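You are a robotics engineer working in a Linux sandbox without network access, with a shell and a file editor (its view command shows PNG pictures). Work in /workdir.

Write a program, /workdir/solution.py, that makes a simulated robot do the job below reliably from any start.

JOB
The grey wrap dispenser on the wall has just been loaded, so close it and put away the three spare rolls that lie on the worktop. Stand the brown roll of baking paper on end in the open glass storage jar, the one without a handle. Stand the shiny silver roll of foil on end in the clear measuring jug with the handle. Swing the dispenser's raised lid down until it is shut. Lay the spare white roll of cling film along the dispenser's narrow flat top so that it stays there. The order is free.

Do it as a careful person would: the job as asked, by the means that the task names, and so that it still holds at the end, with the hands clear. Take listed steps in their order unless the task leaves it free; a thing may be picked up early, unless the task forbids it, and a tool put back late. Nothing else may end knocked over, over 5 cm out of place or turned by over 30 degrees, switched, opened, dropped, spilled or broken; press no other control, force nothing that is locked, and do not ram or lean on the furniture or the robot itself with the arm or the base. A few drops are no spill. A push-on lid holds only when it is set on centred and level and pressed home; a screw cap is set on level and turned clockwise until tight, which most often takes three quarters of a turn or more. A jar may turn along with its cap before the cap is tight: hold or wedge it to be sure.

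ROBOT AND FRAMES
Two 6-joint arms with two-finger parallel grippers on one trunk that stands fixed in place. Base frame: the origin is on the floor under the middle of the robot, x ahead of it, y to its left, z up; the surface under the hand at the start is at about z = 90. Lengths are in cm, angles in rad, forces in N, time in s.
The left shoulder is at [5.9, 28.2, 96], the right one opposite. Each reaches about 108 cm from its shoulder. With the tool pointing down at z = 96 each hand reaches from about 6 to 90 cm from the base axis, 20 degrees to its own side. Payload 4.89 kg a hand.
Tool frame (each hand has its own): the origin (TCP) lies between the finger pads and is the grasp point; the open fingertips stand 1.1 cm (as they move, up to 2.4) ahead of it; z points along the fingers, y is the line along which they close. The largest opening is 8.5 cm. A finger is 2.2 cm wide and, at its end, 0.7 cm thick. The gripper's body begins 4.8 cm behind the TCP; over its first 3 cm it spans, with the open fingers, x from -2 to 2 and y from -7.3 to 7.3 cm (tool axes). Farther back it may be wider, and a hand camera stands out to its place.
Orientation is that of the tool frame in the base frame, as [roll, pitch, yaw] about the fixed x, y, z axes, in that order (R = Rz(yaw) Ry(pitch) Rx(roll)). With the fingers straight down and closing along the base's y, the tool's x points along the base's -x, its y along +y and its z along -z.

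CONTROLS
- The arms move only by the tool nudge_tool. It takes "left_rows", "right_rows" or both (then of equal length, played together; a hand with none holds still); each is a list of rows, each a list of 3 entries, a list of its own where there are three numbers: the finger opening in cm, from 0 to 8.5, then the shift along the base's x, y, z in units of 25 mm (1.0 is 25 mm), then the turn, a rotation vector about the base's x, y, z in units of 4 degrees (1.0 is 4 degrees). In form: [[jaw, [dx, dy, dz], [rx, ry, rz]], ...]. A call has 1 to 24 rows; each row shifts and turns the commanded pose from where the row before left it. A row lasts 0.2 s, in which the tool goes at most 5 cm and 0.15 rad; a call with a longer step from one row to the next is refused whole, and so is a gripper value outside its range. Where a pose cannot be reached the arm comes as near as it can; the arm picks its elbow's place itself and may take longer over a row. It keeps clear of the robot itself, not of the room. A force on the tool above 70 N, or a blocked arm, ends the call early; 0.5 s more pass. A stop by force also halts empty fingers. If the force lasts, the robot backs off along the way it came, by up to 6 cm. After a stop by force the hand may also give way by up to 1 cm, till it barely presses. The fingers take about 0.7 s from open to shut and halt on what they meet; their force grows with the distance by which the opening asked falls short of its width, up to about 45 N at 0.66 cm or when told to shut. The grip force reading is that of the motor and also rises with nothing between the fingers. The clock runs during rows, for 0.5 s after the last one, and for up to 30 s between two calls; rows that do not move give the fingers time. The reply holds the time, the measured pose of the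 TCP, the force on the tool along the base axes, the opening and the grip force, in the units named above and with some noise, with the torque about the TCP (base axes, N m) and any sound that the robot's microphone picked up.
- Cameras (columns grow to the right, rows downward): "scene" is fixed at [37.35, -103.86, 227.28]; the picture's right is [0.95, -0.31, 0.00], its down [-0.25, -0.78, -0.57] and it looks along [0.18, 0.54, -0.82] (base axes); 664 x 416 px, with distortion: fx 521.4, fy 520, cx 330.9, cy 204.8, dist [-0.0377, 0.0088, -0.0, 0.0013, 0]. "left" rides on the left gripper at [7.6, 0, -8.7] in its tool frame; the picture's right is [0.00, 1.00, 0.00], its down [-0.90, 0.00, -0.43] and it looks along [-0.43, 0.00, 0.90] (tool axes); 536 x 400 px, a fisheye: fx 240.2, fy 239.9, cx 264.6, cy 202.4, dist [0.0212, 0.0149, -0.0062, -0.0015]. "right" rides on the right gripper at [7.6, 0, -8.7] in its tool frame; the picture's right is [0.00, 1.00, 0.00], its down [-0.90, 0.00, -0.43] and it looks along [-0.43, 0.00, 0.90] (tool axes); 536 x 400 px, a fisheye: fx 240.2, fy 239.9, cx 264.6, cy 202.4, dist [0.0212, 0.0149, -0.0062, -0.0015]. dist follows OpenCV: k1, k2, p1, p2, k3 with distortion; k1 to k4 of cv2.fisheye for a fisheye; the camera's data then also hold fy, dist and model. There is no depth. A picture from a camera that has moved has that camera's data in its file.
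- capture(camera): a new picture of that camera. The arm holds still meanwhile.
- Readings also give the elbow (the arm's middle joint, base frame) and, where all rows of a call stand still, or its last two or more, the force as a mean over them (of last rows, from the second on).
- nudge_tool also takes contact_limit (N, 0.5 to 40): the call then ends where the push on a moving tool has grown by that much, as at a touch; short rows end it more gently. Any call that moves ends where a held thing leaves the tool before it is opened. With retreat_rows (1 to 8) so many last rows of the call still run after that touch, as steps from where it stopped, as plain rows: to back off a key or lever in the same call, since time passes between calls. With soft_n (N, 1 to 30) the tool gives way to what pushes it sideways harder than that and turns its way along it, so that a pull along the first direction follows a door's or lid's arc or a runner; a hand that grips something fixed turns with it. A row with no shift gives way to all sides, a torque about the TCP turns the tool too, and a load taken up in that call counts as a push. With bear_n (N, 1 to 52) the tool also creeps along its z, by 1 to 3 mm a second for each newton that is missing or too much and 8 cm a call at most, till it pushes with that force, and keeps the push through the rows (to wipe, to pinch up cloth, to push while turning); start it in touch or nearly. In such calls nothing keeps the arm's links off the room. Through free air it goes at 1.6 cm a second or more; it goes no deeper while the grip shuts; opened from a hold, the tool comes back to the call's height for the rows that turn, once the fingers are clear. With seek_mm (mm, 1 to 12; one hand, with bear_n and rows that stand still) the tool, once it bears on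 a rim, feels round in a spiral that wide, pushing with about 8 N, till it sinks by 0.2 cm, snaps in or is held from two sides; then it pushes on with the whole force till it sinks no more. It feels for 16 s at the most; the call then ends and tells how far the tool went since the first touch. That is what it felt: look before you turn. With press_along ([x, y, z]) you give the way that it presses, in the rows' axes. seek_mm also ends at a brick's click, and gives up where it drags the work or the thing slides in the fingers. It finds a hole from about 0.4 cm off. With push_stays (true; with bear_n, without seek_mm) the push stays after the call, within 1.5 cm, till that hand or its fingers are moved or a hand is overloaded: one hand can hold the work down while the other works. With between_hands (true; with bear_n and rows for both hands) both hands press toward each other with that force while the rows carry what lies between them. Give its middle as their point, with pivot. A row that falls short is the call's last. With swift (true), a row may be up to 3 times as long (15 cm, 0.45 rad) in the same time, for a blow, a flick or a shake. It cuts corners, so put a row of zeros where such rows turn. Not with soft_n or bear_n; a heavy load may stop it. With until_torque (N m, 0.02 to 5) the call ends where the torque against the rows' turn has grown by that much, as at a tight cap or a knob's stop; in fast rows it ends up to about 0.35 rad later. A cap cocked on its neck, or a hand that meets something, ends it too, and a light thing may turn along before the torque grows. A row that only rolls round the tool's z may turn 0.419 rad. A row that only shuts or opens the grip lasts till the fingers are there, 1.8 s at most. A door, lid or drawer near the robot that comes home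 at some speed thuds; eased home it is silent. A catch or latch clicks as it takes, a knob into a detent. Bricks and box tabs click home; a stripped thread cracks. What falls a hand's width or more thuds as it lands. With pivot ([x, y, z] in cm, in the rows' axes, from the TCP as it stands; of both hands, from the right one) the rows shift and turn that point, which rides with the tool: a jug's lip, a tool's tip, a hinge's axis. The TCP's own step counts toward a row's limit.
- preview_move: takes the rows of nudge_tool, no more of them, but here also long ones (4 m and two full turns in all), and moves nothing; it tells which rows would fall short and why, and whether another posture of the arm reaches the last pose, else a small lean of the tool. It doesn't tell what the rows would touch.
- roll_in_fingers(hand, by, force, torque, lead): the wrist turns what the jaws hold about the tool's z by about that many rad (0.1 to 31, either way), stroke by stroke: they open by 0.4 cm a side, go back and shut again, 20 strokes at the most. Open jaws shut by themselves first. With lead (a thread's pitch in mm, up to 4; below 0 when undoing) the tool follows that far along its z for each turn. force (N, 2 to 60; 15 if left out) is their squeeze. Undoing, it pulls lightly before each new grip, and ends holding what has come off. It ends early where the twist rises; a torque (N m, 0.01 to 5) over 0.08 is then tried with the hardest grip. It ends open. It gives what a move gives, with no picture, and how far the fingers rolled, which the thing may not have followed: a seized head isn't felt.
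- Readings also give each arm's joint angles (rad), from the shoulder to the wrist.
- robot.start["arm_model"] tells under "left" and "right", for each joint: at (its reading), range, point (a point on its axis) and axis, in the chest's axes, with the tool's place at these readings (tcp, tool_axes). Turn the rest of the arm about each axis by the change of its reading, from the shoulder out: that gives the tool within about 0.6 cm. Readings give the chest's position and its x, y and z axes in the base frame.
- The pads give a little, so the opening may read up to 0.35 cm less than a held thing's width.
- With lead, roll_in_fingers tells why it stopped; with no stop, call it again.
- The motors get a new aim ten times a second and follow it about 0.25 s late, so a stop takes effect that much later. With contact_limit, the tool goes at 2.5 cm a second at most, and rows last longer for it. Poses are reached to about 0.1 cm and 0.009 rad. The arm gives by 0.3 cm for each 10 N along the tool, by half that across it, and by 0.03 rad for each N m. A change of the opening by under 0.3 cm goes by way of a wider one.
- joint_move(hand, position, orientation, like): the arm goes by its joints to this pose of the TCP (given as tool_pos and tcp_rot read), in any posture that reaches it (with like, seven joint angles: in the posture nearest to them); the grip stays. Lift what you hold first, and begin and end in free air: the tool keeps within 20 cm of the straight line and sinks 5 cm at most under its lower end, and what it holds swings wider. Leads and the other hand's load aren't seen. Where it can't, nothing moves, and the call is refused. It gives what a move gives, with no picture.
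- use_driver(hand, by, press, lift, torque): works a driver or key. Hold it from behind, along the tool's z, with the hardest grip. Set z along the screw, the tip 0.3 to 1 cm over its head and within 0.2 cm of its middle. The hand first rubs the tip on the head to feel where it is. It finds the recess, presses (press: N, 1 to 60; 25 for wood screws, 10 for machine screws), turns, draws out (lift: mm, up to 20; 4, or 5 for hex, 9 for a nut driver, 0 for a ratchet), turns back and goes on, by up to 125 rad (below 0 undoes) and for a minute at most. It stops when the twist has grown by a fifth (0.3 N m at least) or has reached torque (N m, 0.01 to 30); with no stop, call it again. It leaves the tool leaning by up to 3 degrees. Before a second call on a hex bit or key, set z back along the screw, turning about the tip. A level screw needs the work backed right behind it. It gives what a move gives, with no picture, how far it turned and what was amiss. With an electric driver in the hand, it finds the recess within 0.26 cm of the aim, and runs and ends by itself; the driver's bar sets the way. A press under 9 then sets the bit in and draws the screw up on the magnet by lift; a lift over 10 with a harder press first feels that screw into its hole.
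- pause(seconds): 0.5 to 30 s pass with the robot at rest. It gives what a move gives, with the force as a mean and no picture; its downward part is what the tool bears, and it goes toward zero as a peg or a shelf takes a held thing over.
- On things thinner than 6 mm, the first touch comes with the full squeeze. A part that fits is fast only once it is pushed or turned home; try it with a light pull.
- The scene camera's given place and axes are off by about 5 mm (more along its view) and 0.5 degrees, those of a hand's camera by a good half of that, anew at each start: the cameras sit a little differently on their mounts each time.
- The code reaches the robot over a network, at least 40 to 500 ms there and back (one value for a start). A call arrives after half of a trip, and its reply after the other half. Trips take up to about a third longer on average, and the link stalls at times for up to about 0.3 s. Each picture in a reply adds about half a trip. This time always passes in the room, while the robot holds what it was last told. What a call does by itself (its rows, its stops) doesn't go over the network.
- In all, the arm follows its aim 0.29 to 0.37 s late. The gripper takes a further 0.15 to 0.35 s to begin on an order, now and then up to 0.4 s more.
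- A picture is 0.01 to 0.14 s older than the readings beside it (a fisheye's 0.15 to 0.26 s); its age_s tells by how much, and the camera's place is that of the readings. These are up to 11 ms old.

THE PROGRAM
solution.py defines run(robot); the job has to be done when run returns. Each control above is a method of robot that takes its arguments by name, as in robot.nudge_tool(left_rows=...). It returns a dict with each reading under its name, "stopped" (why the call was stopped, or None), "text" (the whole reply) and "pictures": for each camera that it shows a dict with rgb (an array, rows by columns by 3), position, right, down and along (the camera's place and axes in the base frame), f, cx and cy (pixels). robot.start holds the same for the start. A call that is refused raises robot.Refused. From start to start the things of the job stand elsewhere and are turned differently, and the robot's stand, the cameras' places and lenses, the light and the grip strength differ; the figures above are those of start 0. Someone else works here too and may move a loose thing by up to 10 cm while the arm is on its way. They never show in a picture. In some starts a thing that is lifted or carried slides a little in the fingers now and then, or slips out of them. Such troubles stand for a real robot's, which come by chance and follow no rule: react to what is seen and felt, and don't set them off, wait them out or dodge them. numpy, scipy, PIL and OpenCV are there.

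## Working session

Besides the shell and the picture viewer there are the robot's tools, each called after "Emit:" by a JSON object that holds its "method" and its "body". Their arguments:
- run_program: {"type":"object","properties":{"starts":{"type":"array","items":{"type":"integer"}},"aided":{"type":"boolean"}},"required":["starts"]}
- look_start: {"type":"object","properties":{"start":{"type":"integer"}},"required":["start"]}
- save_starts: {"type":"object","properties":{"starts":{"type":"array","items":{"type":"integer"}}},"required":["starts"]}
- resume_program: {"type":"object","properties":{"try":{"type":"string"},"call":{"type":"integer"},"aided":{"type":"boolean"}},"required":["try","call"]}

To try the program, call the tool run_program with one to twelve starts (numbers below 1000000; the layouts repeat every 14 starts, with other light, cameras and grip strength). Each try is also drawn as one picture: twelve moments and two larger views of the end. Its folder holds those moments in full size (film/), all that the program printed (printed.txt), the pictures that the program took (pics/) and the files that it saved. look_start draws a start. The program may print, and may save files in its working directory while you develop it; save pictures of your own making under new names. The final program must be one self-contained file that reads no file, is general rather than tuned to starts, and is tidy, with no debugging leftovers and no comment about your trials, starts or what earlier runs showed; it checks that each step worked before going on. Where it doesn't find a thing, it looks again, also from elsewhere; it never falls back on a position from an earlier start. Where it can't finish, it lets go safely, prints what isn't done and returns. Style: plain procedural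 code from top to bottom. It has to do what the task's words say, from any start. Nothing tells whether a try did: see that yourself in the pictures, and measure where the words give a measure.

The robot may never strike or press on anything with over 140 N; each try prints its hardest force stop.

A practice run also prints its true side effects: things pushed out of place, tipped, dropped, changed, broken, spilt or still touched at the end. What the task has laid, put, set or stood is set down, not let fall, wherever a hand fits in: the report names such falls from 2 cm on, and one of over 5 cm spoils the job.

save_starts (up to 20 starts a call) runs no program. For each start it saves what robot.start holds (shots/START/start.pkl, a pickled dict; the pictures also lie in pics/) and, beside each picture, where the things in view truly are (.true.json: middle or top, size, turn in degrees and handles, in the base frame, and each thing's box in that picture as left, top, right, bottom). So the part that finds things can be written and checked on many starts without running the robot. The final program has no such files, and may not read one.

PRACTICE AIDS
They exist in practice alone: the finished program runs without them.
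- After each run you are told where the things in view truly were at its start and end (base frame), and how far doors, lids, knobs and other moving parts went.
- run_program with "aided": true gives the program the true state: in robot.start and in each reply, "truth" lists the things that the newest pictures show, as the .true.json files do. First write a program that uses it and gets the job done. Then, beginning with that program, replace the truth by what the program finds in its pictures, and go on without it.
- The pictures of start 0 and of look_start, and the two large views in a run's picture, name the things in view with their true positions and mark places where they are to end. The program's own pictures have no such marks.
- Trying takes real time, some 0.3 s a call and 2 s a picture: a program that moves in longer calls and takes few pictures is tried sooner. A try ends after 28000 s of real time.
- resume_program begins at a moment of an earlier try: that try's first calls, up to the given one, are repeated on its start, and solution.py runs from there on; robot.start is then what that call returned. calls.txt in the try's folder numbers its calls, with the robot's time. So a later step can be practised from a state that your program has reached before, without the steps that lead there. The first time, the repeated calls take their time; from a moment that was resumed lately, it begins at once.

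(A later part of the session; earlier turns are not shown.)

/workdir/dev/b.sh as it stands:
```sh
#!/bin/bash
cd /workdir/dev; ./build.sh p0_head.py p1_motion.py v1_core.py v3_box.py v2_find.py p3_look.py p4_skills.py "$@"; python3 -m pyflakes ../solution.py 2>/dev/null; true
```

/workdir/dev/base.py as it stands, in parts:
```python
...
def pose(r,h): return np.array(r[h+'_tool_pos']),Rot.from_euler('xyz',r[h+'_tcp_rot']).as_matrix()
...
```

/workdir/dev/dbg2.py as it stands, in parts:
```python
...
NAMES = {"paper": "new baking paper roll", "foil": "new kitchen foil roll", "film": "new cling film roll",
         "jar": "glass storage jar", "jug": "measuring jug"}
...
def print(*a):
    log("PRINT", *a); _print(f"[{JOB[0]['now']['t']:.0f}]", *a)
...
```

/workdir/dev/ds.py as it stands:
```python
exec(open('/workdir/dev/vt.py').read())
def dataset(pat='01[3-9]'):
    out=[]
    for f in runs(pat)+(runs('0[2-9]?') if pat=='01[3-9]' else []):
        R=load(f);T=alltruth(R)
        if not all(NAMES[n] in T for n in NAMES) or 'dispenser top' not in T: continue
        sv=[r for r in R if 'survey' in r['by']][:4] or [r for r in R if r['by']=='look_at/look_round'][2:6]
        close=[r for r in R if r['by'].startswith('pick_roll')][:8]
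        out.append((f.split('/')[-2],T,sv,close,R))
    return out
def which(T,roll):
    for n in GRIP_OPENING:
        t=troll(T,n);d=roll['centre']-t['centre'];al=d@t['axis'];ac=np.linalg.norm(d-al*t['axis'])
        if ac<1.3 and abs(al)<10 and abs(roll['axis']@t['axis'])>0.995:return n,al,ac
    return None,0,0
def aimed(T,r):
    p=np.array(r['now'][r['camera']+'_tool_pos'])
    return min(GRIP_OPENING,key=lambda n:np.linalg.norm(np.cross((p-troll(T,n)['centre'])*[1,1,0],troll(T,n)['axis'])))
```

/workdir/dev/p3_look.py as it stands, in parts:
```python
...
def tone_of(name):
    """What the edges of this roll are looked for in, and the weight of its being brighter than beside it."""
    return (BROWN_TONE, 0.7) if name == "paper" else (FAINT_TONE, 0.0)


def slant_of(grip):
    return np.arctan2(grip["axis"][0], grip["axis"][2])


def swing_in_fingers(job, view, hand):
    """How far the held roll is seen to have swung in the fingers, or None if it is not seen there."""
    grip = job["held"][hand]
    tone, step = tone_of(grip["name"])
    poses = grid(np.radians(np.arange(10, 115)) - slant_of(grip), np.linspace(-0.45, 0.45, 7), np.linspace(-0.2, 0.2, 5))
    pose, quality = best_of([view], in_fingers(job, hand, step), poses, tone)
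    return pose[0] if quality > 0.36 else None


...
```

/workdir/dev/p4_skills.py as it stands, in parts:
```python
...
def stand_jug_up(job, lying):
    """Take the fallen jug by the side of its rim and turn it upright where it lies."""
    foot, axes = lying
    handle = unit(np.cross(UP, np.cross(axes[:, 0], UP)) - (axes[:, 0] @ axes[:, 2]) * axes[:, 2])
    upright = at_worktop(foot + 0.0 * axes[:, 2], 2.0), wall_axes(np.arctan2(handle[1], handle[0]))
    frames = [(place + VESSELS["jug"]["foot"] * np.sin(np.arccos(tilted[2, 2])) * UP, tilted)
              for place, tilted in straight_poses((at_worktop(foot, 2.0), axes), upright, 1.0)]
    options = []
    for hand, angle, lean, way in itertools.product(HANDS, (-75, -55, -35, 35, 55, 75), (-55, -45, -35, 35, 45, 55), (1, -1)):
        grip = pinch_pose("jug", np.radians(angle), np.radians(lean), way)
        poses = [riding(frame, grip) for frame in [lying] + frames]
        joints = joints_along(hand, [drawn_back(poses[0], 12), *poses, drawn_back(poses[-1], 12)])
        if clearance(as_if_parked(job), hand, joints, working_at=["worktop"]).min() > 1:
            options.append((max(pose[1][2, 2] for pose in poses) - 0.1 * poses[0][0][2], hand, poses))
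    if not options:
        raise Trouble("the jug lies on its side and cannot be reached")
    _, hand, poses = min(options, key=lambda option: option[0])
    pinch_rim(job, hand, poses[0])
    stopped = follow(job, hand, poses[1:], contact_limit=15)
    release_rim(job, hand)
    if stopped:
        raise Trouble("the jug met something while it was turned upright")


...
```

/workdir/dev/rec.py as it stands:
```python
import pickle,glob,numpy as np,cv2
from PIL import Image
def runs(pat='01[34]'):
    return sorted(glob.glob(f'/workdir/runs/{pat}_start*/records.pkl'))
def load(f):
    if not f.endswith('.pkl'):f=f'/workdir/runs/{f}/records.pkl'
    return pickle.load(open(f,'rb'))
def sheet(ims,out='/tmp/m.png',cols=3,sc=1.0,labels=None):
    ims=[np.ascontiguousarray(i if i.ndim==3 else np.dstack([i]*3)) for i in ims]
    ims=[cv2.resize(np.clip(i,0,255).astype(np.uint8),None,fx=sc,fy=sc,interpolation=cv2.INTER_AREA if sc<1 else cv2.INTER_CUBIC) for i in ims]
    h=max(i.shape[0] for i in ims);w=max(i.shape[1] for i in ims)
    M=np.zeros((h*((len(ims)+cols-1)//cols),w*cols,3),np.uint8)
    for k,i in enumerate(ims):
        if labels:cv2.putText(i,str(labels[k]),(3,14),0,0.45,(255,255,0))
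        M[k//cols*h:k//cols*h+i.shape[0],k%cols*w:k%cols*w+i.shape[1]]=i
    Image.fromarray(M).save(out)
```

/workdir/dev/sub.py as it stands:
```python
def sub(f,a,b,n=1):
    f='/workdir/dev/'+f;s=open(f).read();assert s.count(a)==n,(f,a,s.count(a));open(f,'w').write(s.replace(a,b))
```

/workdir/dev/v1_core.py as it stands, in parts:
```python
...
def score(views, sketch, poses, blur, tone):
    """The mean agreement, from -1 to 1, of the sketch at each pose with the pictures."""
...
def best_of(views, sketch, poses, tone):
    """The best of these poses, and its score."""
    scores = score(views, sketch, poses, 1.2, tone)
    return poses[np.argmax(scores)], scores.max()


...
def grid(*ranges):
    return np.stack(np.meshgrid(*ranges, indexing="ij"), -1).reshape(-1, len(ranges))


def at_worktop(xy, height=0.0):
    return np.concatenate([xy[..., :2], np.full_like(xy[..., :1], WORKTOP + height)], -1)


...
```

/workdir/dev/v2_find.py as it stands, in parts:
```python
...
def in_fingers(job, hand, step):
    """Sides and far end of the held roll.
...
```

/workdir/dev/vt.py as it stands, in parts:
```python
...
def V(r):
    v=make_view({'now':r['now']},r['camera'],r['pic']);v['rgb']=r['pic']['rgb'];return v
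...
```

View /tmp/m.png

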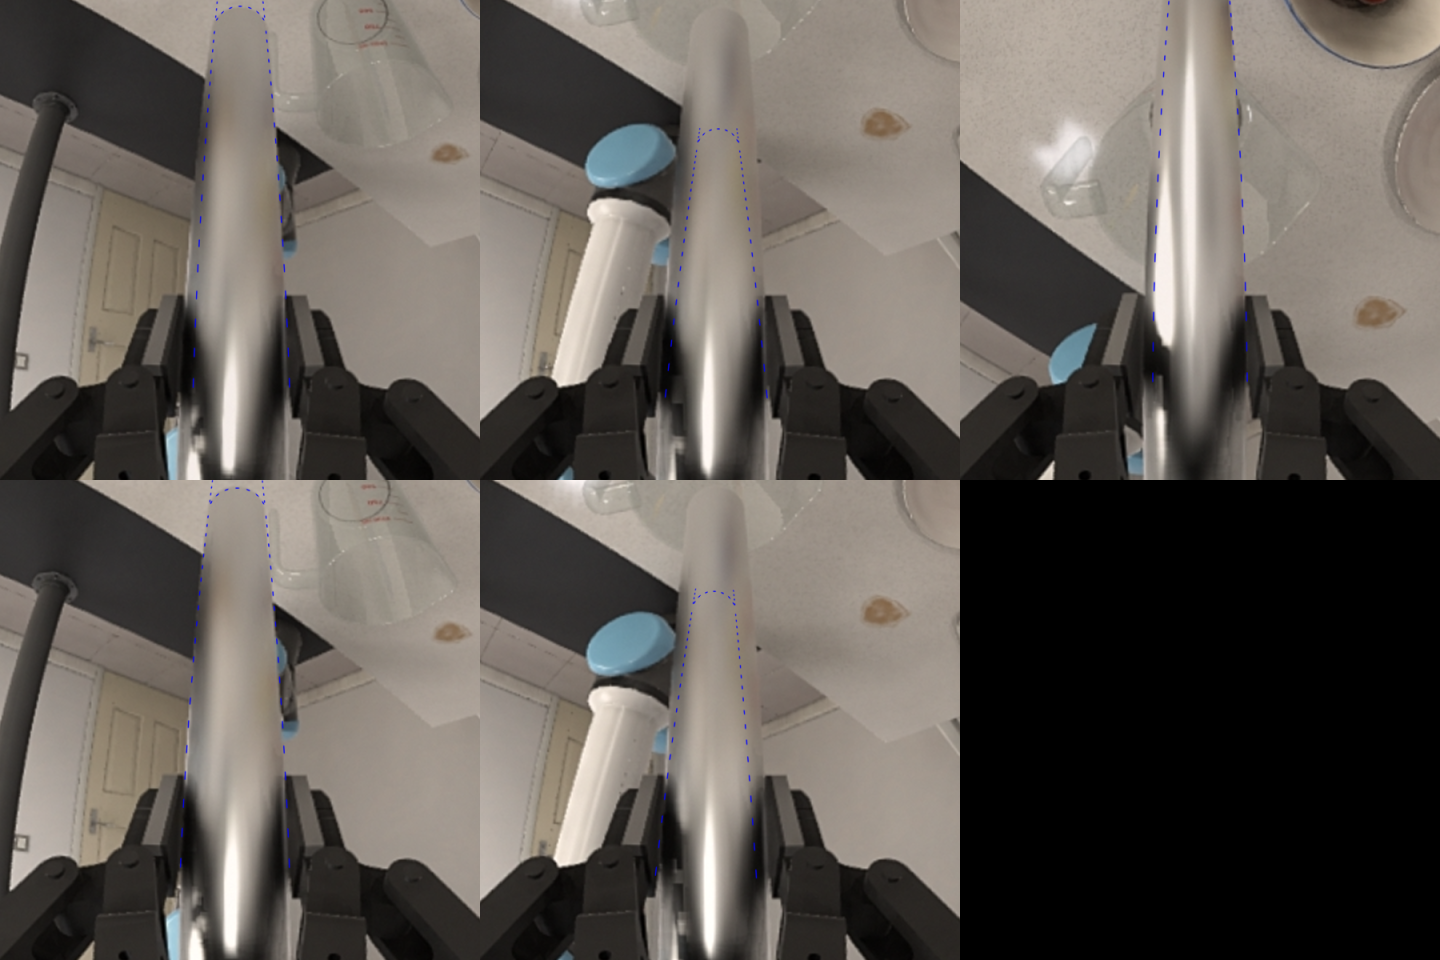

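```bash
cd /workdir/dev; cat > /tmp/s.py <<'E'
import sys;sys.path.insert(0,'/workdir/dev')
exec(open('/workdir/dev/ds.py').read());exec(open('/workdir/dev/p3_look.py').read())
for f in runs('01[89]')+runs('0[23]?'):
    try:R=load(f)
    except Exception:continue
    out=[]
    for r in R:
        h=r['camera']
        if h in r['held'] and r['held'][h]['name']!='film' and r['by'].split('/')[0] in('look_into','lower_into'):
            job={'now':r['now'],'held':r['held']};v=V(r);g=r['held'][h]
            tone,step=tone_of(g['name'])
            poses = grid(np.radians(np.arange(10, 115)) - slant_of(g), np.linspace(-0.45, 0.45, 7), np.linspace(-0.2, 0.2, 5))
            s=score([v],in_fingers(job,h,step),poses,1.2,tone)
            near=np.abs(poses[:,0])<0.05
            t=[t for t in (r['seen'] or []) if t['name']==NAMES[g['name']]]
            tl=f" T{t[0].get('tilt')}" if t else ''
            out.append(f"{g['name'][0]}{r['by'][2]} {np.degrees(slant_of(g)):.0f}{np.degrees(poses[s.argmax(),0]):+.0f} {s.max():.2f}/{s[near].max():.2f}{tl}")
    if out:print(f.split('/')[-2],' | '.join(out))
E
python3 /tmp/s.py
```

```text
018_start118 po 42+0 0.69/0.69 T179 | pw 42+1 0.70/0.70 T180 | pw 43+0 0.68/0.68 T180
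018_start119 po 42+0 0.67/0.67 T180 | pw 41+1 0.67/0.67 T179 | pw 42+0 0.67/0.67 T180
019_start118 fo 42-4 0.53/0.45 T175 | fw 42-4 0.53/0.49 T175 | fw 42-4 0.54/0.46 T175 | po 42+0 0.68/0.68 T180 | pw 42+0 0.68/0.68 T179 | pw 42+0 0.66/0.66 T179
019_start119 fo 42+38 0.64/0.37 T128 | fw 42+38 0.60/0.35 T128 | fw 42+37 0.60/0.34 T128 | fo 42+45 0.61/0.33 T128 | fw 42+52 0.65/0.42 T128 | fw 42+34 0.64/0.41 T128 | fo 42+52 0.64/0.37 T128 | fw 60+33 0.64/0.54 T146 | fw 60+43 0.67/0.54 T135 | fo 60+37 0.64/0.58 T122 | fo 42-2 0.48/0.48 T180 | fw 40+0 0.52/0.52 T178 | fw 40+0 0.46/0.46 T178 | po 42-2 0.66/0.66 T180 | pw 39+1 0.68/0.68 T177 | pw 39+1 0.67/0.67 T177
019_start140 fo 42-1 0.65/0.65 T180 | fw 41+0 0.54/0.54 T179 | fw 40+1 0.53/0.53 T178 | fo 40+1 0.65/0.65 T180 | fw 41+4 0.48/0.48 T179 | fw 41+0 0.52/0.52 T179 | po 42-1 0.67/0.67 T180 | pw 40+1 0.71/0.71 T178 | pw 40+1 0.70/0.70 T178
019_start141 fo 42+0 0.52/0.52 T179 | fw 41+1 0.51/0.51 T178 | fo 41+0 0.50/0.50 T179 | fw 41+1 0.51/0.51 T178 | fw 40+1 0.47/0.47 T177 | po 42-1 0.69/0.69 T180 | pw 41+0 0.67/0.67 T179 | pw 41+0 0.68/0.68 T179
019_start142 fo 42-2 0.62/0.62 T179 | fw 40+2 0.66/0.66 T178 | fw 41-2 0.52/0.52 T179 | po 42-6 0.68/0.53 T174 | pw 35+1 0.67/0.67 T179 | po 36+0 0.68/0.68 T174 | pw 35+1 0.68/0.68 T179 | pw 36+0 0.67/0.67 T179
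019_start144 fo 42-3 0.53/0.46 T176 | fw 42-3 0.53/0.49 T176 | fw 42-3 0.50/0.47 T176 | po 42-17 0.65/0.32 T162 | pw 25+0 0.63/0.63 T179 | pw 25-0 0.64/0.64 T179
019_start149 fo 42-29 0.24/0.08 T55 | fo 42-6 0.63/0.47 T6 | fw 35+1 0.64/0.64 T1 | fw 35+2 0.51/0.51 T1 | po 42-1 0.65/0.65 T179 | pw 41+0 0.66/0.66 T179 | pw 41+0 0.65/0.65 T179
032_start11 po 42-1 0.68/0.68 T180 | pw 41+0 0.68/0.68 T179 | pw 41+0 0.65/0.65 T179
032_start26 fo 42-3 0.63/0.58 T176 | fw 39+0 0.54/0.54 T179 | fw 39+0 0.53/0.53 T179 | po 42-1 0.70/0.70 T179 | pw 41+0 0.69/0.69 T179 | pw 41+0 0.67/0.67 T179
033_start17 fo 42-8 0.57/0.51 T173 | fw 34+1 0.50/0.50 T179 | po 42-1 0.69/0.69 T179 | pw 41+0 0.68/0.68 T179 | pw 41+0 0.68/0.68 T179
033_start25 fo 42-4 0.59/0.50 T174 | fw 38-1 0.50/0.50 T178 | fw 37+1 0.47/0.47 T180 | po 42-6 0.66/0.53 T174 | pw 36+0 0.67/0.67 T180 | pw 36+0 0.65/0.65 T180
034_start39 fo 42-8 0.54/0.45 T173 | fw 34+1 0.46/0.46 T179 | fw 35-1 0.41/0.41 T180 | po 42-2 0.66/0.66 T180 | pw 40+0 0.64/0.64 T178 | pw 40+0 0.65/0.65 T178
035_start53 po 42-1 0.66/0.66 T180 | pw 41+0 0.66/0.66 T179 | pw 41+0 0.64/0.64 T179
036_start53 fo 42-5 0.57/0.48 T174 | fw 37-27 0.41/0.39 T179 | fw 10+38 0.58/0.36 T141 | fo 10+26 0.57/0.48 T175 | fw 36-22 0.42/0.41 T179 | po 42-2 0.68/0.68 T180 | pw 40+0 0.68/0.68 T178 | pw 40+0 0.68/0.68 T178
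```

```bash
cd /workdir/dev; python3 - <<'E'
from sub import sub
sub('p3_look.py','''    """How far the held roll is seen to have swung in the fingers, or None if it is not seen there."""''','''    """How far the held roll is seen to have swung in the fingers, or None if it is not seen there.

    A wide swing has to show more clearly than a small one."""''')
sub('p3_look.py','''    pose, quality = best_of([view], in_fingers(job, hand, step), poses, tone)
    return pose[0] if quality > 0.36 else None
''','''    scores = score([view], in_fingers(job, hand, step), poses, 1.2, tone)
    best = np.argmax(scores - 0.3 * np.minimum(np.abs(poses[:, 0]), 0.3))
    return poses[best, 0] if scores[best] > 0.34 else None
''')
sub('p4_skills.py','at_worktop(foot + 0.0 * axes[:, 2], 2.0)','at_worktop(foot, 2.0)')
E
cat > /tmp/s.py <<'E'
import sys;sys.path.insert(0,'/workdir/dev')
exec(open('/workdir/dev/ds.py').read());exec(open('/workdir/dev/p3_look.py').read())
for f in runs('01[89]')+runs('0[23]?'):
    try:R=load(f)
    except Exception:continue
    out=[]
    for r in R:
        h=r['camera']
        if h in r['held'] and (r['held'][h]['name']=='foil' or 'holds' in r['by']):
            job={'now':r['now'],'held':r['held']};v=V(r);g=r['held'][h]
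            s=swing_in_fingers(job,v,h)
            t=[t for t in (r['seen'] or []) if t['name']==NAMES[g['name']]]
            tl=f" T{t[0].get('tilt')}" if t else ''
            out.append(f"{g['name'][:2]}{r['by'][2]} {np.degrees(slant_of(g)):.0f}{'None' if s is None else format(np.degrees(s),'+.0f')}{tl}")
    if out:print(f.split('/')[-2],' | '.join(out))
E
python3 /tmp/s.py; ./b.sh dbg2.py
```

```text
019_start118 foo 42-4 T175 | fow 42-4 T175 | fow 42-4 T175
019_start119 foo 42+38 T128 | fow 42+38 T128 | fow 42+37 T128 | foo 42+45 T128 | fow 42+52 T128 | fow 42+34 T128 | foo 42+52 T128 | fow 60+12 T146 | fow 60+43 T135 | foo 60+4 T122 | foo 42-2 T180 | fow 40+0 T178 | fow 40+0 T178
019_start140 foo 42-1 T180 | fow 41+0 T179 | fow 40+1 T178 | foo 40+1 T180 | fow 41+0 T179 | fow 41+0 T179
019_start141 fil 90-1 T90 | fil 90-1 T90 | foo 42+0 T179 | fow 41+1 T178 | foo 41+0 T179 | fow 41+0 T178 | fow 40+1 T177 | pal 42-9 T90 | pal 42None T90
019_start142 fol 42None T90 | foo 42-2 T179 | fow 40+2 T178 | fow 41-1 T179
019_start144 fil 90None T93 | foo 42-3 T176 | fow 42-3 T176 | fow 42-3 T176
019_start149 foo 42None T55 | fol 42None T90 | foo 42-6 T6 | fow 35+1 T1 | fow 35+2 T1
032_start26 foo 42-3 T176 | fow 39+0 T179 | fow 39+0 T179
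033_start17 foo 42-8 T173 | fow 34+1 T179 | fol 35None T178
033_start25 foo 42-4 T174 | fow 38-1 T178 | fow 37+1 T180
034_start39 foo 42-8 T173 | fow 34-0 T179 | fow 35-1 T180
036_start53 foo 42-5 T174 | fow 37+0 T179 | fow 10+38 T141 | foo 10+26 T175 | fow 36+1 T179
1608 ../solution.py
```

Emit:
{"method": "run_program", "body": {"starts": [11], "aided": true}}

```text
start 11: the program ran to its end; ended at 514 s after 198 calls; force stops 0; side effects: jug was pushed out of place; picture: runs/037_start11/film.png
truly, at the start (base frame, cm): new baking paper roll middle [41.0, 23.0, 91.7], turned -176.0 degrees; glass storage jar middle [31.6, 49.1, 98.2], turned 70.0 degrees; new kitchen foil roll middle [45.0, 2.0, 91.7], turned -180.0 degrees; measuring jug middle [46.3, -9.8, 94.8], turned 140.0 degrees; dispenser lid middle [83.2, 15.8, 130.3], turned to 101.7 degrees (shut 0.0, open 102.0); new cling film roll middle [61.0, 13.0, 91.7], turned 0.0 degrees; dispenser top top [91.9, 15.8, 132.0], turned -90.0 degrees; tomato middle [63.0, -36.0, 93.1], turned -90.0 degrees; cereal bowl middle [61.1, -15.0, 93.4], turned -91.0 degrees; cherry tomato middle [61.1, -16.9, 92.2], turned -91.0 degrees; cherry tomato middle [59.5, -14.1, 92.2], turned -11.0 degrees; side plate middle [62.0, -37.0, 91.0], turned -70.0 degrees; cherry tomato middle [62.7, -14.1, 92.2], turned -51.0 degrees; apple middle [77.5, -25.0, 93.3], turned -90.0 degrees; mug middle [68.5, -52.0, 94.7], turned 10.0 degrees; lemon middle [78.0, -12.0, 92.8], turned -65.0 degrees
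truly, at the end (base frame, cm): new baking paper roll middle [31.9, 49.6, 105.3], turned 164.0 degrees; glass storage jar middle [31.6, 49.1, 98.2], turned 70.0 degrees; new kitchen foil roll middle [42.6, -16.2, 105.2], turned -136.0 degrees; measuring jug middle [41.4, -15.3, 97.2], turned 142.0 degrees; dispenser lid middle [89.1, 15.8, 122.2], turned to -0.0 degrees (shut 0.0, open 102.0); new cling film roll middle [93.3, 15.3, 133.8], turned 0.0 degrees; dispenser top top [91.9, 15.8, 132.0], turned -90.0 degrees
truly, parts that move: dispenser lid turns from 0 (shut) to 102 (open) degrees: 101.7 at the start, 0 to 101.7 on the way, -0 at the end; foil flap turns from 0 (shut) to 60 (open) degrees: -0 at the start, -0 to -0 on the way, -0 at the end; lunch box catch turns from 0 (shut) to 90 (open) degrees: 0 at the start, 0 to 0 on the way, 0 at the end; lunch box lid turns from 0 (shut) to 105 (open) degrees: -0 at the start, -0 to -0 on the way, -0 at the end; film clip's sprung half turns from -6 (shut) to 28 (open) degrees: -2.4 at the start, -2.4 to -2.4 on the way, -2.4 at the end; film clip's sprung half turns from -6 (shut) to 28 (open) degrees: -2.4 at the start, -2.4 to -2.4 on the way, -2.4 at the end; film clip's sprung half turns from -6 (shut) to 28 (open) degrees: -2.4 at the start, -2.4 to -2.4 on the way, -2.4 at the end
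finished 513.9 cpu 143
```

```bash
cd /workdir/dev; python3 - <<'E'
from sub import sub
sub('p4_skills.py','at_worktop(foot, 2.0), wall_axes','at_worktop(foot + 4.5 * axes[:, 2], 2.0), wall_axes')
E
./b.sh dbg2.py
```

```text
1608 ../solution.py
```

Emit:
{"method": "run_program", "body": {"starts": [3,31,45], "aided": true}}

```text
start 3: the program ran to its end; ended at 416 s after 163 calls; force stops 3, the hardest at 81 N; side effects: none; picture: runs/038_start3/film.png
truly, at the start (base frame, cm): new baking paper roll middle [46.0, 58.0, 91.7], turned -176.0 degrees; glass storage jar middle [34.6, 74.0, 98.2], turned 137.0 degrees; new kitchen foil roll middle [50.0, 37.0, 91.7], turned -178.0 degrees; measuring jug middle [35.2, 19.1, 97.5], turned 0.0 degrees; dispenser lid middle [88.2, 50.7, 130.3], turned to 101.7 degrees (shut 0.0, open 102.0); new cling film roll middle [66.0, 48.0, 91.7], turned 0.0 degrees; dispenser top top [96.9, 50.7, 132.0], turned -90.0 degrees; cherry tomato middle [64.4, 20.9, 92.2], turned -10.0 degrees; top right kitchen unit drawer middle [57.1, 40.4, 77.7], slid to 0.0 (shut 0.0, open 57.5); cereal bowl middle [66.0, 20.0, 93.4], turned -90.0 degrees; kitchen scale middle [66.0, -33.0, 90.9], turned -93.0 degrees; cherry tomato middle [66.0, 18.1, 92.2], turned -90.0 degrees; cherry tomato middle [67.6, 20.9, 92.2], turned -50.0 degrees; dial middle [64.0, -52.0, 94.8], turned to 0.0 degrees (shut 0.0, open 355.0); kitchen timer middle [64.0, -52.0, 91.7], turned -105.0 degrees; mug middle [73.5, -17.0, 94.7], turned 10.0 degrees
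truly, at the end (base frame, cm): new baking paper roll middle [34.9, 73.9, 105.3], turned 180.0 degrees; glass storage jar middle [34.6, 74.0, 98.2], turned 137.0 degrees; new kitchen foil roll middle [33.5, 20.1, 105.2], turned -135.0 degrees; measuring jug middle [35.0, 19.6, 97.2], turned -8.0 degrees; dispenser lid middle [94.1, 50.7, 122.2], turned to -0.0 degrees (shut 0.0, open 102.0); new cling film roll middle [98.3, 50.6, 133.8], turned 0.0 degrees; dispenser top top [96.9, 50.7, 132.0], turned -90.0 degrees
truly, parts that move: dispenser lid turns from 0 (shut) to 102 (open) degrees: 101.7 at the start, 0 to 101.7 on the way, -0 at the end; top right kitchen unit drawer slides from 0 (shut) to 575 (open) mm: 0 at the start, 0 to 0 on the way, 0 at the end; dial turns from 0 (shut) to 355 (open) degrees: 0 at the start, 0 to 0 on the way, 0 at the end; second right kitchen unit drawer slides from 0 (shut) to 575 (open) mm: 0 at the start, 0 to 0 on the way, 0 at the end; foil flap turns from 0 (shut) to 60 (open) degrees: -0 at the start, -0 to -0 on the way, -0 at the end; film clip's sprung half turns from -6 (shut) to 28 (open) degrees: -2.4 at the start, -2.4 to -2.4 on the way, -2.4 at the end; film clip's sprung half turns from -6 (shut) to 28 (open) degrees: -2.4 at the start, -2.4 to -2.4 on the way, -2.4 at the end; film clip's sprung half turns from -6 (shut) to 28 (open) degrees: -2.4 at the start, -2.4 to -2.4 on the way, -2.4 at the end
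finished 415.6 cpu 33

start 31: the program ran to its end; ended at 82 s after 34 calls; force stops 6, the hardest at 98 N; side effects: jug tipped; jug was pushed out of place; picture: runs/038_start31/film.png
truly, at the start (base frame, cm): new baking paper roll middle [46.0, 58.0, 91.7], turned -176.0 degrees; glass storage jar middle [34.6, 74.0, 98.2], turned 137.0 degrees; new kitchen foil roll middle [50.0, 37.0, 91.7], turned -178.0 degrees; measuring jug middle [35.2, 19.1, 97.5], turned 0.0 degrees; dispenser lid middle [88.2, 50.7, 130.3], turned to 101.7 degrees (shut 0.0, open 102.0); new cling film roll middle [66.0, 48.0, 91.7], turned 0.0 degrees; dispenser top top [96.9, 50.7, 132.0], turned -90.0 degrees; cherry tomato middle [64.4, 20.9, 92.2], turned -10.0 degrees; top right kitchen unit drawer middle [57.1, 40.4, 77.7], slid to 0.0 (shut 0.0, open 57.5); cereal bowl middle [66.0, 20.0, 93.4], turned -90.0 degrees; kitchen scale middle [66.0, -33.0, 90.9], turned -93.0 degrees; cherry tomato middle [66.0, 18.1, 92.2], turned -90.0 degrees; cherry tomato middle [67.6, 20.9, 92.2], turned -50.0 degrees; dial middle [64.0, -52.0, 94.8], turned to 0.0 degrees (shut 0.0, open 355.0); kitchen timer middle [64.0, -52.0, 91.7], turned -105.0 degrees; mug middle [73.5, -17.0, 94.7], turned 10.0 degrees
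truly, at the end (base frame, cm): new baking paper roll middle [46.0, 58.0, 91.7], turned -176.0 degrees; glass storage jar middle [34.6, 74.0, 98.2], turned 137.0 degrees; new kitchen foil roll middle [50.0, 37.0, 91.7], turned -178.0 degrees; measuring jug middle [40.3, 8.9, 98.5], turned -18.0 degrees; dispenser lid middle [88.2, 50.7, 130.3], turned to 101.7 degrees (shut 0.0, open 102.0); new cling film roll middle [66.0, 48.0, 91.7], turned 0.0 degrees; dispenser top top [96.9, 50.7, 132.0], turned -90.0 degrees; cherry tomato middle [64.4, 20.9, 92.2], turned -10.0 degrees; cherry tomato middle [66.0, 18.1, 92.2], turned -90.0 degrees; cereal bowl middle [66.0, 20.0, 93.4], turned -90.0 degrees; tomato middle [68.0, -1.0, 93.1], turned -90.0 degrees; side plate middle [67.0, -2.0, 91.0], turned -70.0 degrees; cherry tomato middle [67.6, 20.9, 92.2], turned -50.0 degrees; top right kitchen unit drawer middle [57.1, 40.4, 77.7], slid to 0.0 (shut 0.0, open 57.5); mug middle [73.5, -17.0, 94.7], turned 10.0 degrees
truly, parts that move: dispenser lid turns from 0 (shut) to 102 (open) degrees: 101.7 at the start, 101.7 to 101.7 on the way, 101.7 at the end; top right kitchen unit drawer slides from 0 (shut) to 575 (open) mm: 0 at the start, 0 to 0 on the way, 0 at the end; dial turns from 0 (shut) to 355 (open) degrees: 0 at the start, 0 to 0 on the way, 0 at the end; second right kitchen unit drawer slides from 0 (shut) to 575 (open) mm: 0 at the start, 0 to 0 on the way, 0 at the end
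[72] a move was refused: row 1 steps farther than a row can; nothing moved
[82] the right arm was stopped on its way: stopped in row 5 (left hand): the force on the tool passed its limit at 98 N (the readings are from after the stop); the commanded pose is now the measured one
[82] Not done: shutting the dispenser's lid
[82] Not done: laying the cling film on the dispenser
[82] Not done: standing the foil in the jug
[82] Not done: standing the baking paper in the jar
finished 81.5 cpu 2

start 45: the program ran to its end; ended at 393 s after 168 calls; force stops 6, the hardest at 70 N; side effects: jug was pushed out of place; picture: runs/038_start45/film.png
truly, at the start (base frame, cm): new baking paper roll middle [46.0, 58.0, 91.7], turned -176.0 degrees; glass storage jar middle [34.6, 74.0, 98.2], turned 137.0 degrees; new kitchen foil roll middle [50.0, 37.0, 91.7], turned -178.0 degrees; measuring jug middle [35.2, 19.1, 97.5], turned 0.0 degrees; dispenser lid middle [88.2, 50.7, 130.3], turned to 101.7 degrees (shut 0.0, open 102.0); new cling film roll middle [66.0, 48.0, 91.7], turned 0.0 degrees; dispenser top top [96.9, 50.7, 132.0], turned -90.0 degrees; cherry tomato middle [64.4, 20.9, 92.2], turned -10.0 degrees; top right kitchen unit drawer middle [57.1, 40.4, 77.7], slid to 0.0 (shut 0.0, open 57.5); cereal bowl middle [66.0, 20.0, 93.4], turned -90.0 degrees; kitchen scale middle [66.0, -33.0, 90.9], turned -93.0 degrees; cherry tomato middle [66.0, 18.1, 92.2], turned -90.0 degrees; cherry tomato middle [67.6, 20.9, 92.2], turned -50.0 degrees; dial middle [64.0, -52.0, 94.8], turned to 0.0 degrees (shut 0.0, open 355.0); kitchen timer middle [64.0, -52.0, 91.7], turned -105.0 degrees; mug middle [73.5, -17.0, 94.7], turned 10.0 degrees
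truly, at the end (base frame, cm): new baking paper roll middle [34.7, 74.1, 105.3], turned 179.0 degrees; glass storage jar middle [34.6, 74.0, 98.2], turned 137.0 degrees; new kitchen foil roll middle [34.5, 19.6, 105.2], turned -135.0 degrees; measuring jug middle [35.1, 20.8, 97.2], turned 52.0 degrees; dispenser lid middle [94.1, 50.7, 122.2], turned to -0.0 degrees (shut 0.0, open 102.0); new cling film roll middle [98.3, 50.6, 133.8], turned 0.0 degrees
truly, parts that move: dispenser lid turns from 0 (shut) to 102 (open) degrees: 101.7 at the start, 0 to 101.7 on the way, -0 at the end; top right kitchen unit drawer slides from 0 (shut) to 575 (open) mm: 0 at the start, 0 to 0 on the way, 0 at the end; dial turns from 0 (shut) to 355 (open) degrees: 0 at the start, 0 to 0 on the way, 0 at the end; second right kitchen unit drawer slides from 0 (shut) to 575 (open) mm: 0 at the start, 0 to 0 on the way, 0 at the end; foil flap turns from 0 (shut) to 60 (open) degrees: -0 at the start, -0 to -0 on the way, -0 at the end; film clip's sprung half turns from -6 (shut) to 28 (open) degrees: -2.4 at the start, -2.4 to -2.4 on the way, -2.4 at the end; film clip's sprung half turns from -6 (shut) to 28 (open) degrees: -2.4 at the start, -2.4 to -2.4 on the way, -2.4 at the end; film clip's sprung half turns from -6 (shut) to 28 (open) degrees: -2.4 at the start, -2.4 to -2.4 on the way, -2.4 at the end
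finished 392.7 cpu 33
```

```bash
cd /workdir/dev; for s in 31 45 3; do echo == $s; awk '$1<=125' ../runs/038_start$s/log.txt | sed -E 's/ +/ /g' | grep -v PIC | head -32 | cut -c1-135; done
```

```text
== 31
19 vessel jar 14 [ -0.53 -54.55] 0.38
19 vessel jug 14 [0.23 0.18] 0.38
36 right [34. 13.8 99.7] w 3.54 F 0.1 [-0.8, -0.3, 0.5] stopped in row 13 (right hand): the force on the tool changed by as much as 
38 pinched right [ 33.98 13.65 103. ] [-0. 0.08 -1. ] 0.49 [-1.7, -4.2, -0.3]
42 left [33.7 28.8 99.5] w 4.72 F 2.8 [1.1, 1.6, -2.3] stopped in row 11 (left hand): the force on the tool changed by as much as 
45 left [29.7 26.4 99. ] w 4.87 F 0.1 [5.1, 0.3, -2.4] stopped in row 12 (left hand): the force on the tool passed its limit at 70 
50 left [36.8 27.9 99.2] w 4.83 F 0.0 [-6.3, -0.1, 0.5] stopped in row 19 (left hand): the force on the tool passed its limit at 72 
56 left [34.2 28.7 99.3] w 4.77 F 3.0 [2.5, 0.7, -2.7] stopped in row 5 (left hand): the force on the tool changed by as much as w 
59 left [29.7 26.2 99. ] w 4.87 F 6.8 [-44.6, -17.1, -3.1] the arm fell short 
65 left [38.8 27.4 99.2] w 4.81 F 0.0 [-3.0, 8.1, -1.2] stopped in row 22 (left hand): the force on the tool passed its limit at 70 
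70 right [ 33.9 13.8 100.8] w 0.63 F 30.7 [-11.2, -0.5, 5.9] stopped in row 6 (right hand): the force on the tool changed by as much as
71 left [ 33.7 28.7 100.4] w 4.68 F 0.1 [5.0, 4.1, 12.8] stopped in row 2 (left hand): the force on the tool changed by as much as w 
72 left [ 33.9 28.6 101. ] w 4.74 F 1.1 [-3.0, -0.1, 10.7] stopped in row 1 (left hand): the force on the tool passed its limit at 70 
72 PRINT a move was refused: row 1 steps farther than a row can; nothing moved
74 left [ 34. 28.7 101.7] w 4.82 F 0.0 [1.9, 0.6, 2.1] stopped in row 1 (left hand): the force on the tool passed its limit at 70 
82 right [ 39. 9.3 108.8] w 5.64 F 1.9 [-7.9, 3.3, 1.3] stopped in row 5 (left hand): the force on the tool passed its limit at 98 
82 PRINT the right arm was stopped on its way: stopped in row 5 (left hand): the force on the tool passed its limit at 98 N (the readin
82 PRINT Not done: shutting the dispenser's lid
82 PRINT Not done: laying the cling film on the dispenser
82 PRINT Not done: standing the foil in the jug
82 PRINT Not done: standing the baking paper in the jar
== 45
16 vessel jar 14 [ -0.91 -55.02] 0.37
16 vessel jug 14 [0.11 0.24] 0.36
33 right [ 33.7 14.4 100.7] w 3.5 F 0.1 [-0.5, 1.2, 0.9] stopped in row 15 (right hand): the force on the tool changed by as much as 
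36 pinched right [ 33.64 14.23 104.7 ] [-0. -0. -1.] 0.78 [-0.7, -16.8, 3.1]
39 left [33.7 29.1 99. ] w 4.84 F 5.7 [0.5, 1.8, -4.1] stopped in row 10 (left hand): the force on the tool changed by as much as 
53 left [33.3 28.5 99. ] w 4.77 F 5.3 [5.5, 1.7, -3.6] stopped in row 5 (left hand): the force on the tool changed by as much as w 
57 left [28.8 26.3 98.4] w 5.6 F 0.0 [3.1, 1.3, -3.2] stopped in row 14 (left hand): the force on the tool passed its limit at 70 
61 left [37. 28.2 98.6] w 4.65 F 0.3 [4.6, -8.5, -7.1] stopped in row 19 (left hand): the force on the tool passed its limit at 70 
62 left [35.6 28.3 99.3] w 4.96 F 0.7 [1.3, 2.1, 10.0] stopped in row 3 (left hand): the force on the tool passed its limit at 70 
64 right [ 34.2 13.8 102.4] w 0.57 F 36.3 [-1.8, 1.2, 0.0] stopped in row 4 (right hand): the force on the tool changed by as much as 
64 left [ 36. 28.4 100.4] w 4.7 F 2.7 [3.1, -0.4, 32.6] stopped in row 1 (left hand): the force on the tool changed by as much as w 
66 left [ 33.1 28.4 101.1] w 4.7 F 0.1 [7.9, 0.6, 2.4] stopped in row 7 (left hand): the force on the tool passed its limit at 70 
67 left [ 33.1 28.6 101.4] w 4.7 F 0.7 [6.9, 2.6, 3.7] stopped in row 2 (left hand): the force on the tool passed its limit at 70 
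69 right [ 34.7 13.5 102.8] w 0.44 F 34.5 [-4.2, 0.0, -1.2] stopped in row 4 (right hand): the force on the tool changed by as much as 
73 left [ 33.8 28.7 104.2] w 4.61 F 0.0 [2.0, 4.0, -5.8] stopped in row 14 (left hand): the force on the tool changed by as much as 
76 left [ 28.5 25.5 104. ] w 4.2 F 0.0 [-54.2, -9.5, -1.9] the arm fell short 
77 left [ 29.9 26.4 103.9] w 4.64 F 0.1 [2.7, 2.5, -2.1] stopped in row 3 (right hand): the force on the tool passed its limit at 70 
83 right [ 34.1 14.1 101.7] w 0.53 F 34.9 [0.4, -7.1, 6.1] stopped in row 15 (right hand): the force on the tool changed by as much as 
86 left [ 33.6 28.9 105.5] w 4.64 F 0.0 [2.6, 6.6, -6.3] stopped in row 11 (left hand): the force on the tool changed by as much as 
112 right [ 33.8 14.5 101.5] w 0.37 F 32.8 [-0.3, 0.3, 3.0] stopped in row 2 (right hand): the force on the tool changed by as much as 
119 released [35.1, 20.8, 97.2] 52.0 0
== 3
18 vessel jar 14 [ -1.31 -54.74] 0.34
18 vessel jug 14 [-0.21 0. ] 0.31
36 right [ 33.1 14.5 100.8] w 3.57 F 0.4 [-0.3, 0.1, 0.8] stopped in row 15 (right hand): the force on the tool changed by as much as 
38 pinched right [ 33.02 14.52 104.7 ] [-0. -0. -1.] 0.74 [1.2, -20.3, 3.8]
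41 left [33.8 29.2 98.9] w 4.67 F 1.4 [-1.4, 1.5, -3.9] stopped in row 10 (left hand): the force on the tool changed by as much as 
55 right [ 33.7 14.1 101.8] w 1.73 F 34.9 [-5.5, -2.0, 2.2] stopped in row 2 (right hand): the force on the tool changed by as much as 
57 left [ 33.4 28.5 100.4] w 4.74 F 4.1 [4.7, 1.8, -1.7] stopped in row 10 (left hand): the force on the tool changed by as much as 
59 left [ 33.5 28.5 100. ] w 4.82 F 7.4 [6.6, 5.6, -4.5] stopped in row 4 (right hand): the force on the tool passed its limit at 70 
62 left [ 38. 27. 100.] w 4.82 F 6.2 [-11.7, 2.0, -0.9] stopped in row 11 (left hand): the force on the tool passed its limit at 81 
65 right [ 33. 14. 103.2] w 0.73 F 37.8 [-2.2, -5.8, 4.6] stopped in row 1 (right hand): the force on the tool changed by as much as 
68 left [ 33.3 28.7 101.6] w 4.52 F 0.1 [6.2, 2.4, 0.3] stopped in row 9 (left hand): the force on the tool changed by as much as w 
73 left [ 30.4 27.3 101.4] w 4.56 F 0.0 [4.9, -11.8, -25.2] stopped in row 6 (left hand): the force on the tool passed its limit at 70 
77 right [ 33. 14.2 103.5] w 1.65 F 36.8 [3.6, 2.0, 0.3] stopped in row 5 (right hand): the force on the tool changed by as much as 
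80 left [ 34.1 28.6 104.1] w 4.57 F 0.0 [-3.9, 2.5, -3.5] stopped in row 13 (left hand): the force on the tool changed by as much as 
89 left [ 37.7 26.4 104.6] w 4.88 F 0.1 [5.9, 13.3, 7.2] heard: thud
95 right [ 32.9 14.1 103.4] w 0.46 F 34.3 [-0.4, -5.8, 1.3] stopped in row 9 (right hand): the force on the tool changed by as much as 
107 right [ 33. 14.2 103.4] w 0.46 F 34.5 [-0.1, 0.4, 0.4] stopped in row 3 (right hand): the force on the tool changed by as much as 
115 released [35.0, 19.6, 97.2] -8.0 0
```

```bash
cd /workdir/runs/038_start31; head -c 2500 calls.txt; ls pics film
```

```text
1 1.4 s nudge_tool
2 3.7 s nudge_tool
3 7.7 s nudge_tool
4 10.8 s nudge_tool
5 12.1 s pause
6 12.4 s capture
7 16.2 s nudge_tool
8 17.5 s pause
9 17.8 s capture
10 19.3 s pause
11 19.6 s capture
12 23.2 s nudge_tool
13 29.8 s nudge_tool
14 32.6 s nudge_tool
15 36.1 s nudge_tool
16 38.5 s nudge_tool
17 41.6 s nudge_tool
18 45.0 s nudge_tool
19 49.5 s nudge_tool
20 51.6 s nudge_tool
21 53.8 s nudge_tool
22 55.6 s nudge_tool
23 59.1 s nudge_tool
24 64.8 s nudge_tool
25 67.5 s nudge_tool
26 69.7 s nudge_tool
27 70.9 s nudge_tool
28 71.8 s nudge_tool
29 73.5 s nudge_tool
30 75.5 s nudge_tool
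31 77.8 s nudge_tool
32 79.8 s nudge_tool
33 81.5 s nudge_tool
film:
00_0s.png
01_8s.png
02_16s.png
03_23s.png
04_30s.png
05_36s.png
06_50s.png
07_56s.png
08_65s.png
09_71s.png
10_78s.png
11_82s.png

pics:
000_left.json
000_left.png
000_right.json
000_right.png
000_scene.json
000_scene.png
007_right.json
007_right.png
011_right.json
011_right.png
013_left.json
013_left.png
```

```bash
cd /workdir/dev; python3 - <<'E'
from rec import *
R=load('038_start31')
ims=[r['pic']['rgb'] for r in R[:3]]
ims=[ims[0][60:330,130:420],ims[1][60:330,130:420],ims[2][130:400,60:350]]
sheet(ims,cols=3,sc=1.8)
E
ls x*.py e*.py; cat x3.py | head -70
```

```text
e1.py
e2.py
e3.py
e4.py
e5.py
ev_all.py
x0.py
x1.py
x2.py
x3.py

def run(robot):
    job = {"robot": robot, "now": robot.start, "vessels": {}, "rolls": {}, "held": {},
           "edge": {"inward": np.array([1.0, 0.0, 0.0]), "distance": 20.0}}
    job["aim"] = {hand: pose_of(job, hand) for hand in HANDS}
    job["jaw"] = {hand: min(8.5, robot.start[hand + "_grip_width"]) for hand in HANDS}
    f=round(robot.start['pictures']['scene']['f'],1)
    def show():
        r=job["now"]
        c=robot.capture(camera='left'); j=[t for t in c.get('truth',[]) if 'jug' in t['name']][0]
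        p,R=pose_of(job,"left")
        print(int(r['t']),*((np.array(j['centre'])-p)@R).round(1),'jz',j['centre'][2],'w',r['left_grip_width'],'F',round(r['left_wrist_force'][2]),round(r['left_ft_torque'][2],1),j['yaw'],j['tilt'],'STOP' if r['stopped'] else '',end=' | ')
    rise(job,"right",118)
    out=heading(np.radians(-90.0))
    lean=np.radians(8)
    axes=tool_axes(-UP*np.cos(lean)-out*np.sin(lean),-out)
    place=np.array([33.8,19.1,99.0])+5.3*out
    move_straight(job,"right",(place-13*axes[:,2],axes),jaw=3)
    move_straight(job,"right",(place,axes),step=0.5,contact_limit=5)
    set_jaw(job,"right",0);show()
    amp,jaw={346.5:(45,4.6),351.9:(45,8.5),451.7:(60,4.6)}[f]
    set_jaw(job,"left",jaw)
    p0,a0=pose_of(job,"left");c=p0+a0@[0,-3.6,-2.5];h=0
    for i in range(14):
        if -job["now"]["left_wrist_force"][2]<20: h+=0.8
        R=turn([0,0,np.radians(amp)*(-1)**i]);p,a=job["aim"]["left"]
        v=Rotation.from_matrix(R@a0@a.T).as_rotvec();cc=p+a@[0,-3.6,-2.5];n=int(np.linalg.norm(v)/0.08)+1
        follow(job,"left",[(cc+(c+h*UP-cc)*k/n+turn(v*k/n)@(p-cc),turn(v*k/n)@a) for k in range(1,n+1)]);show()
```

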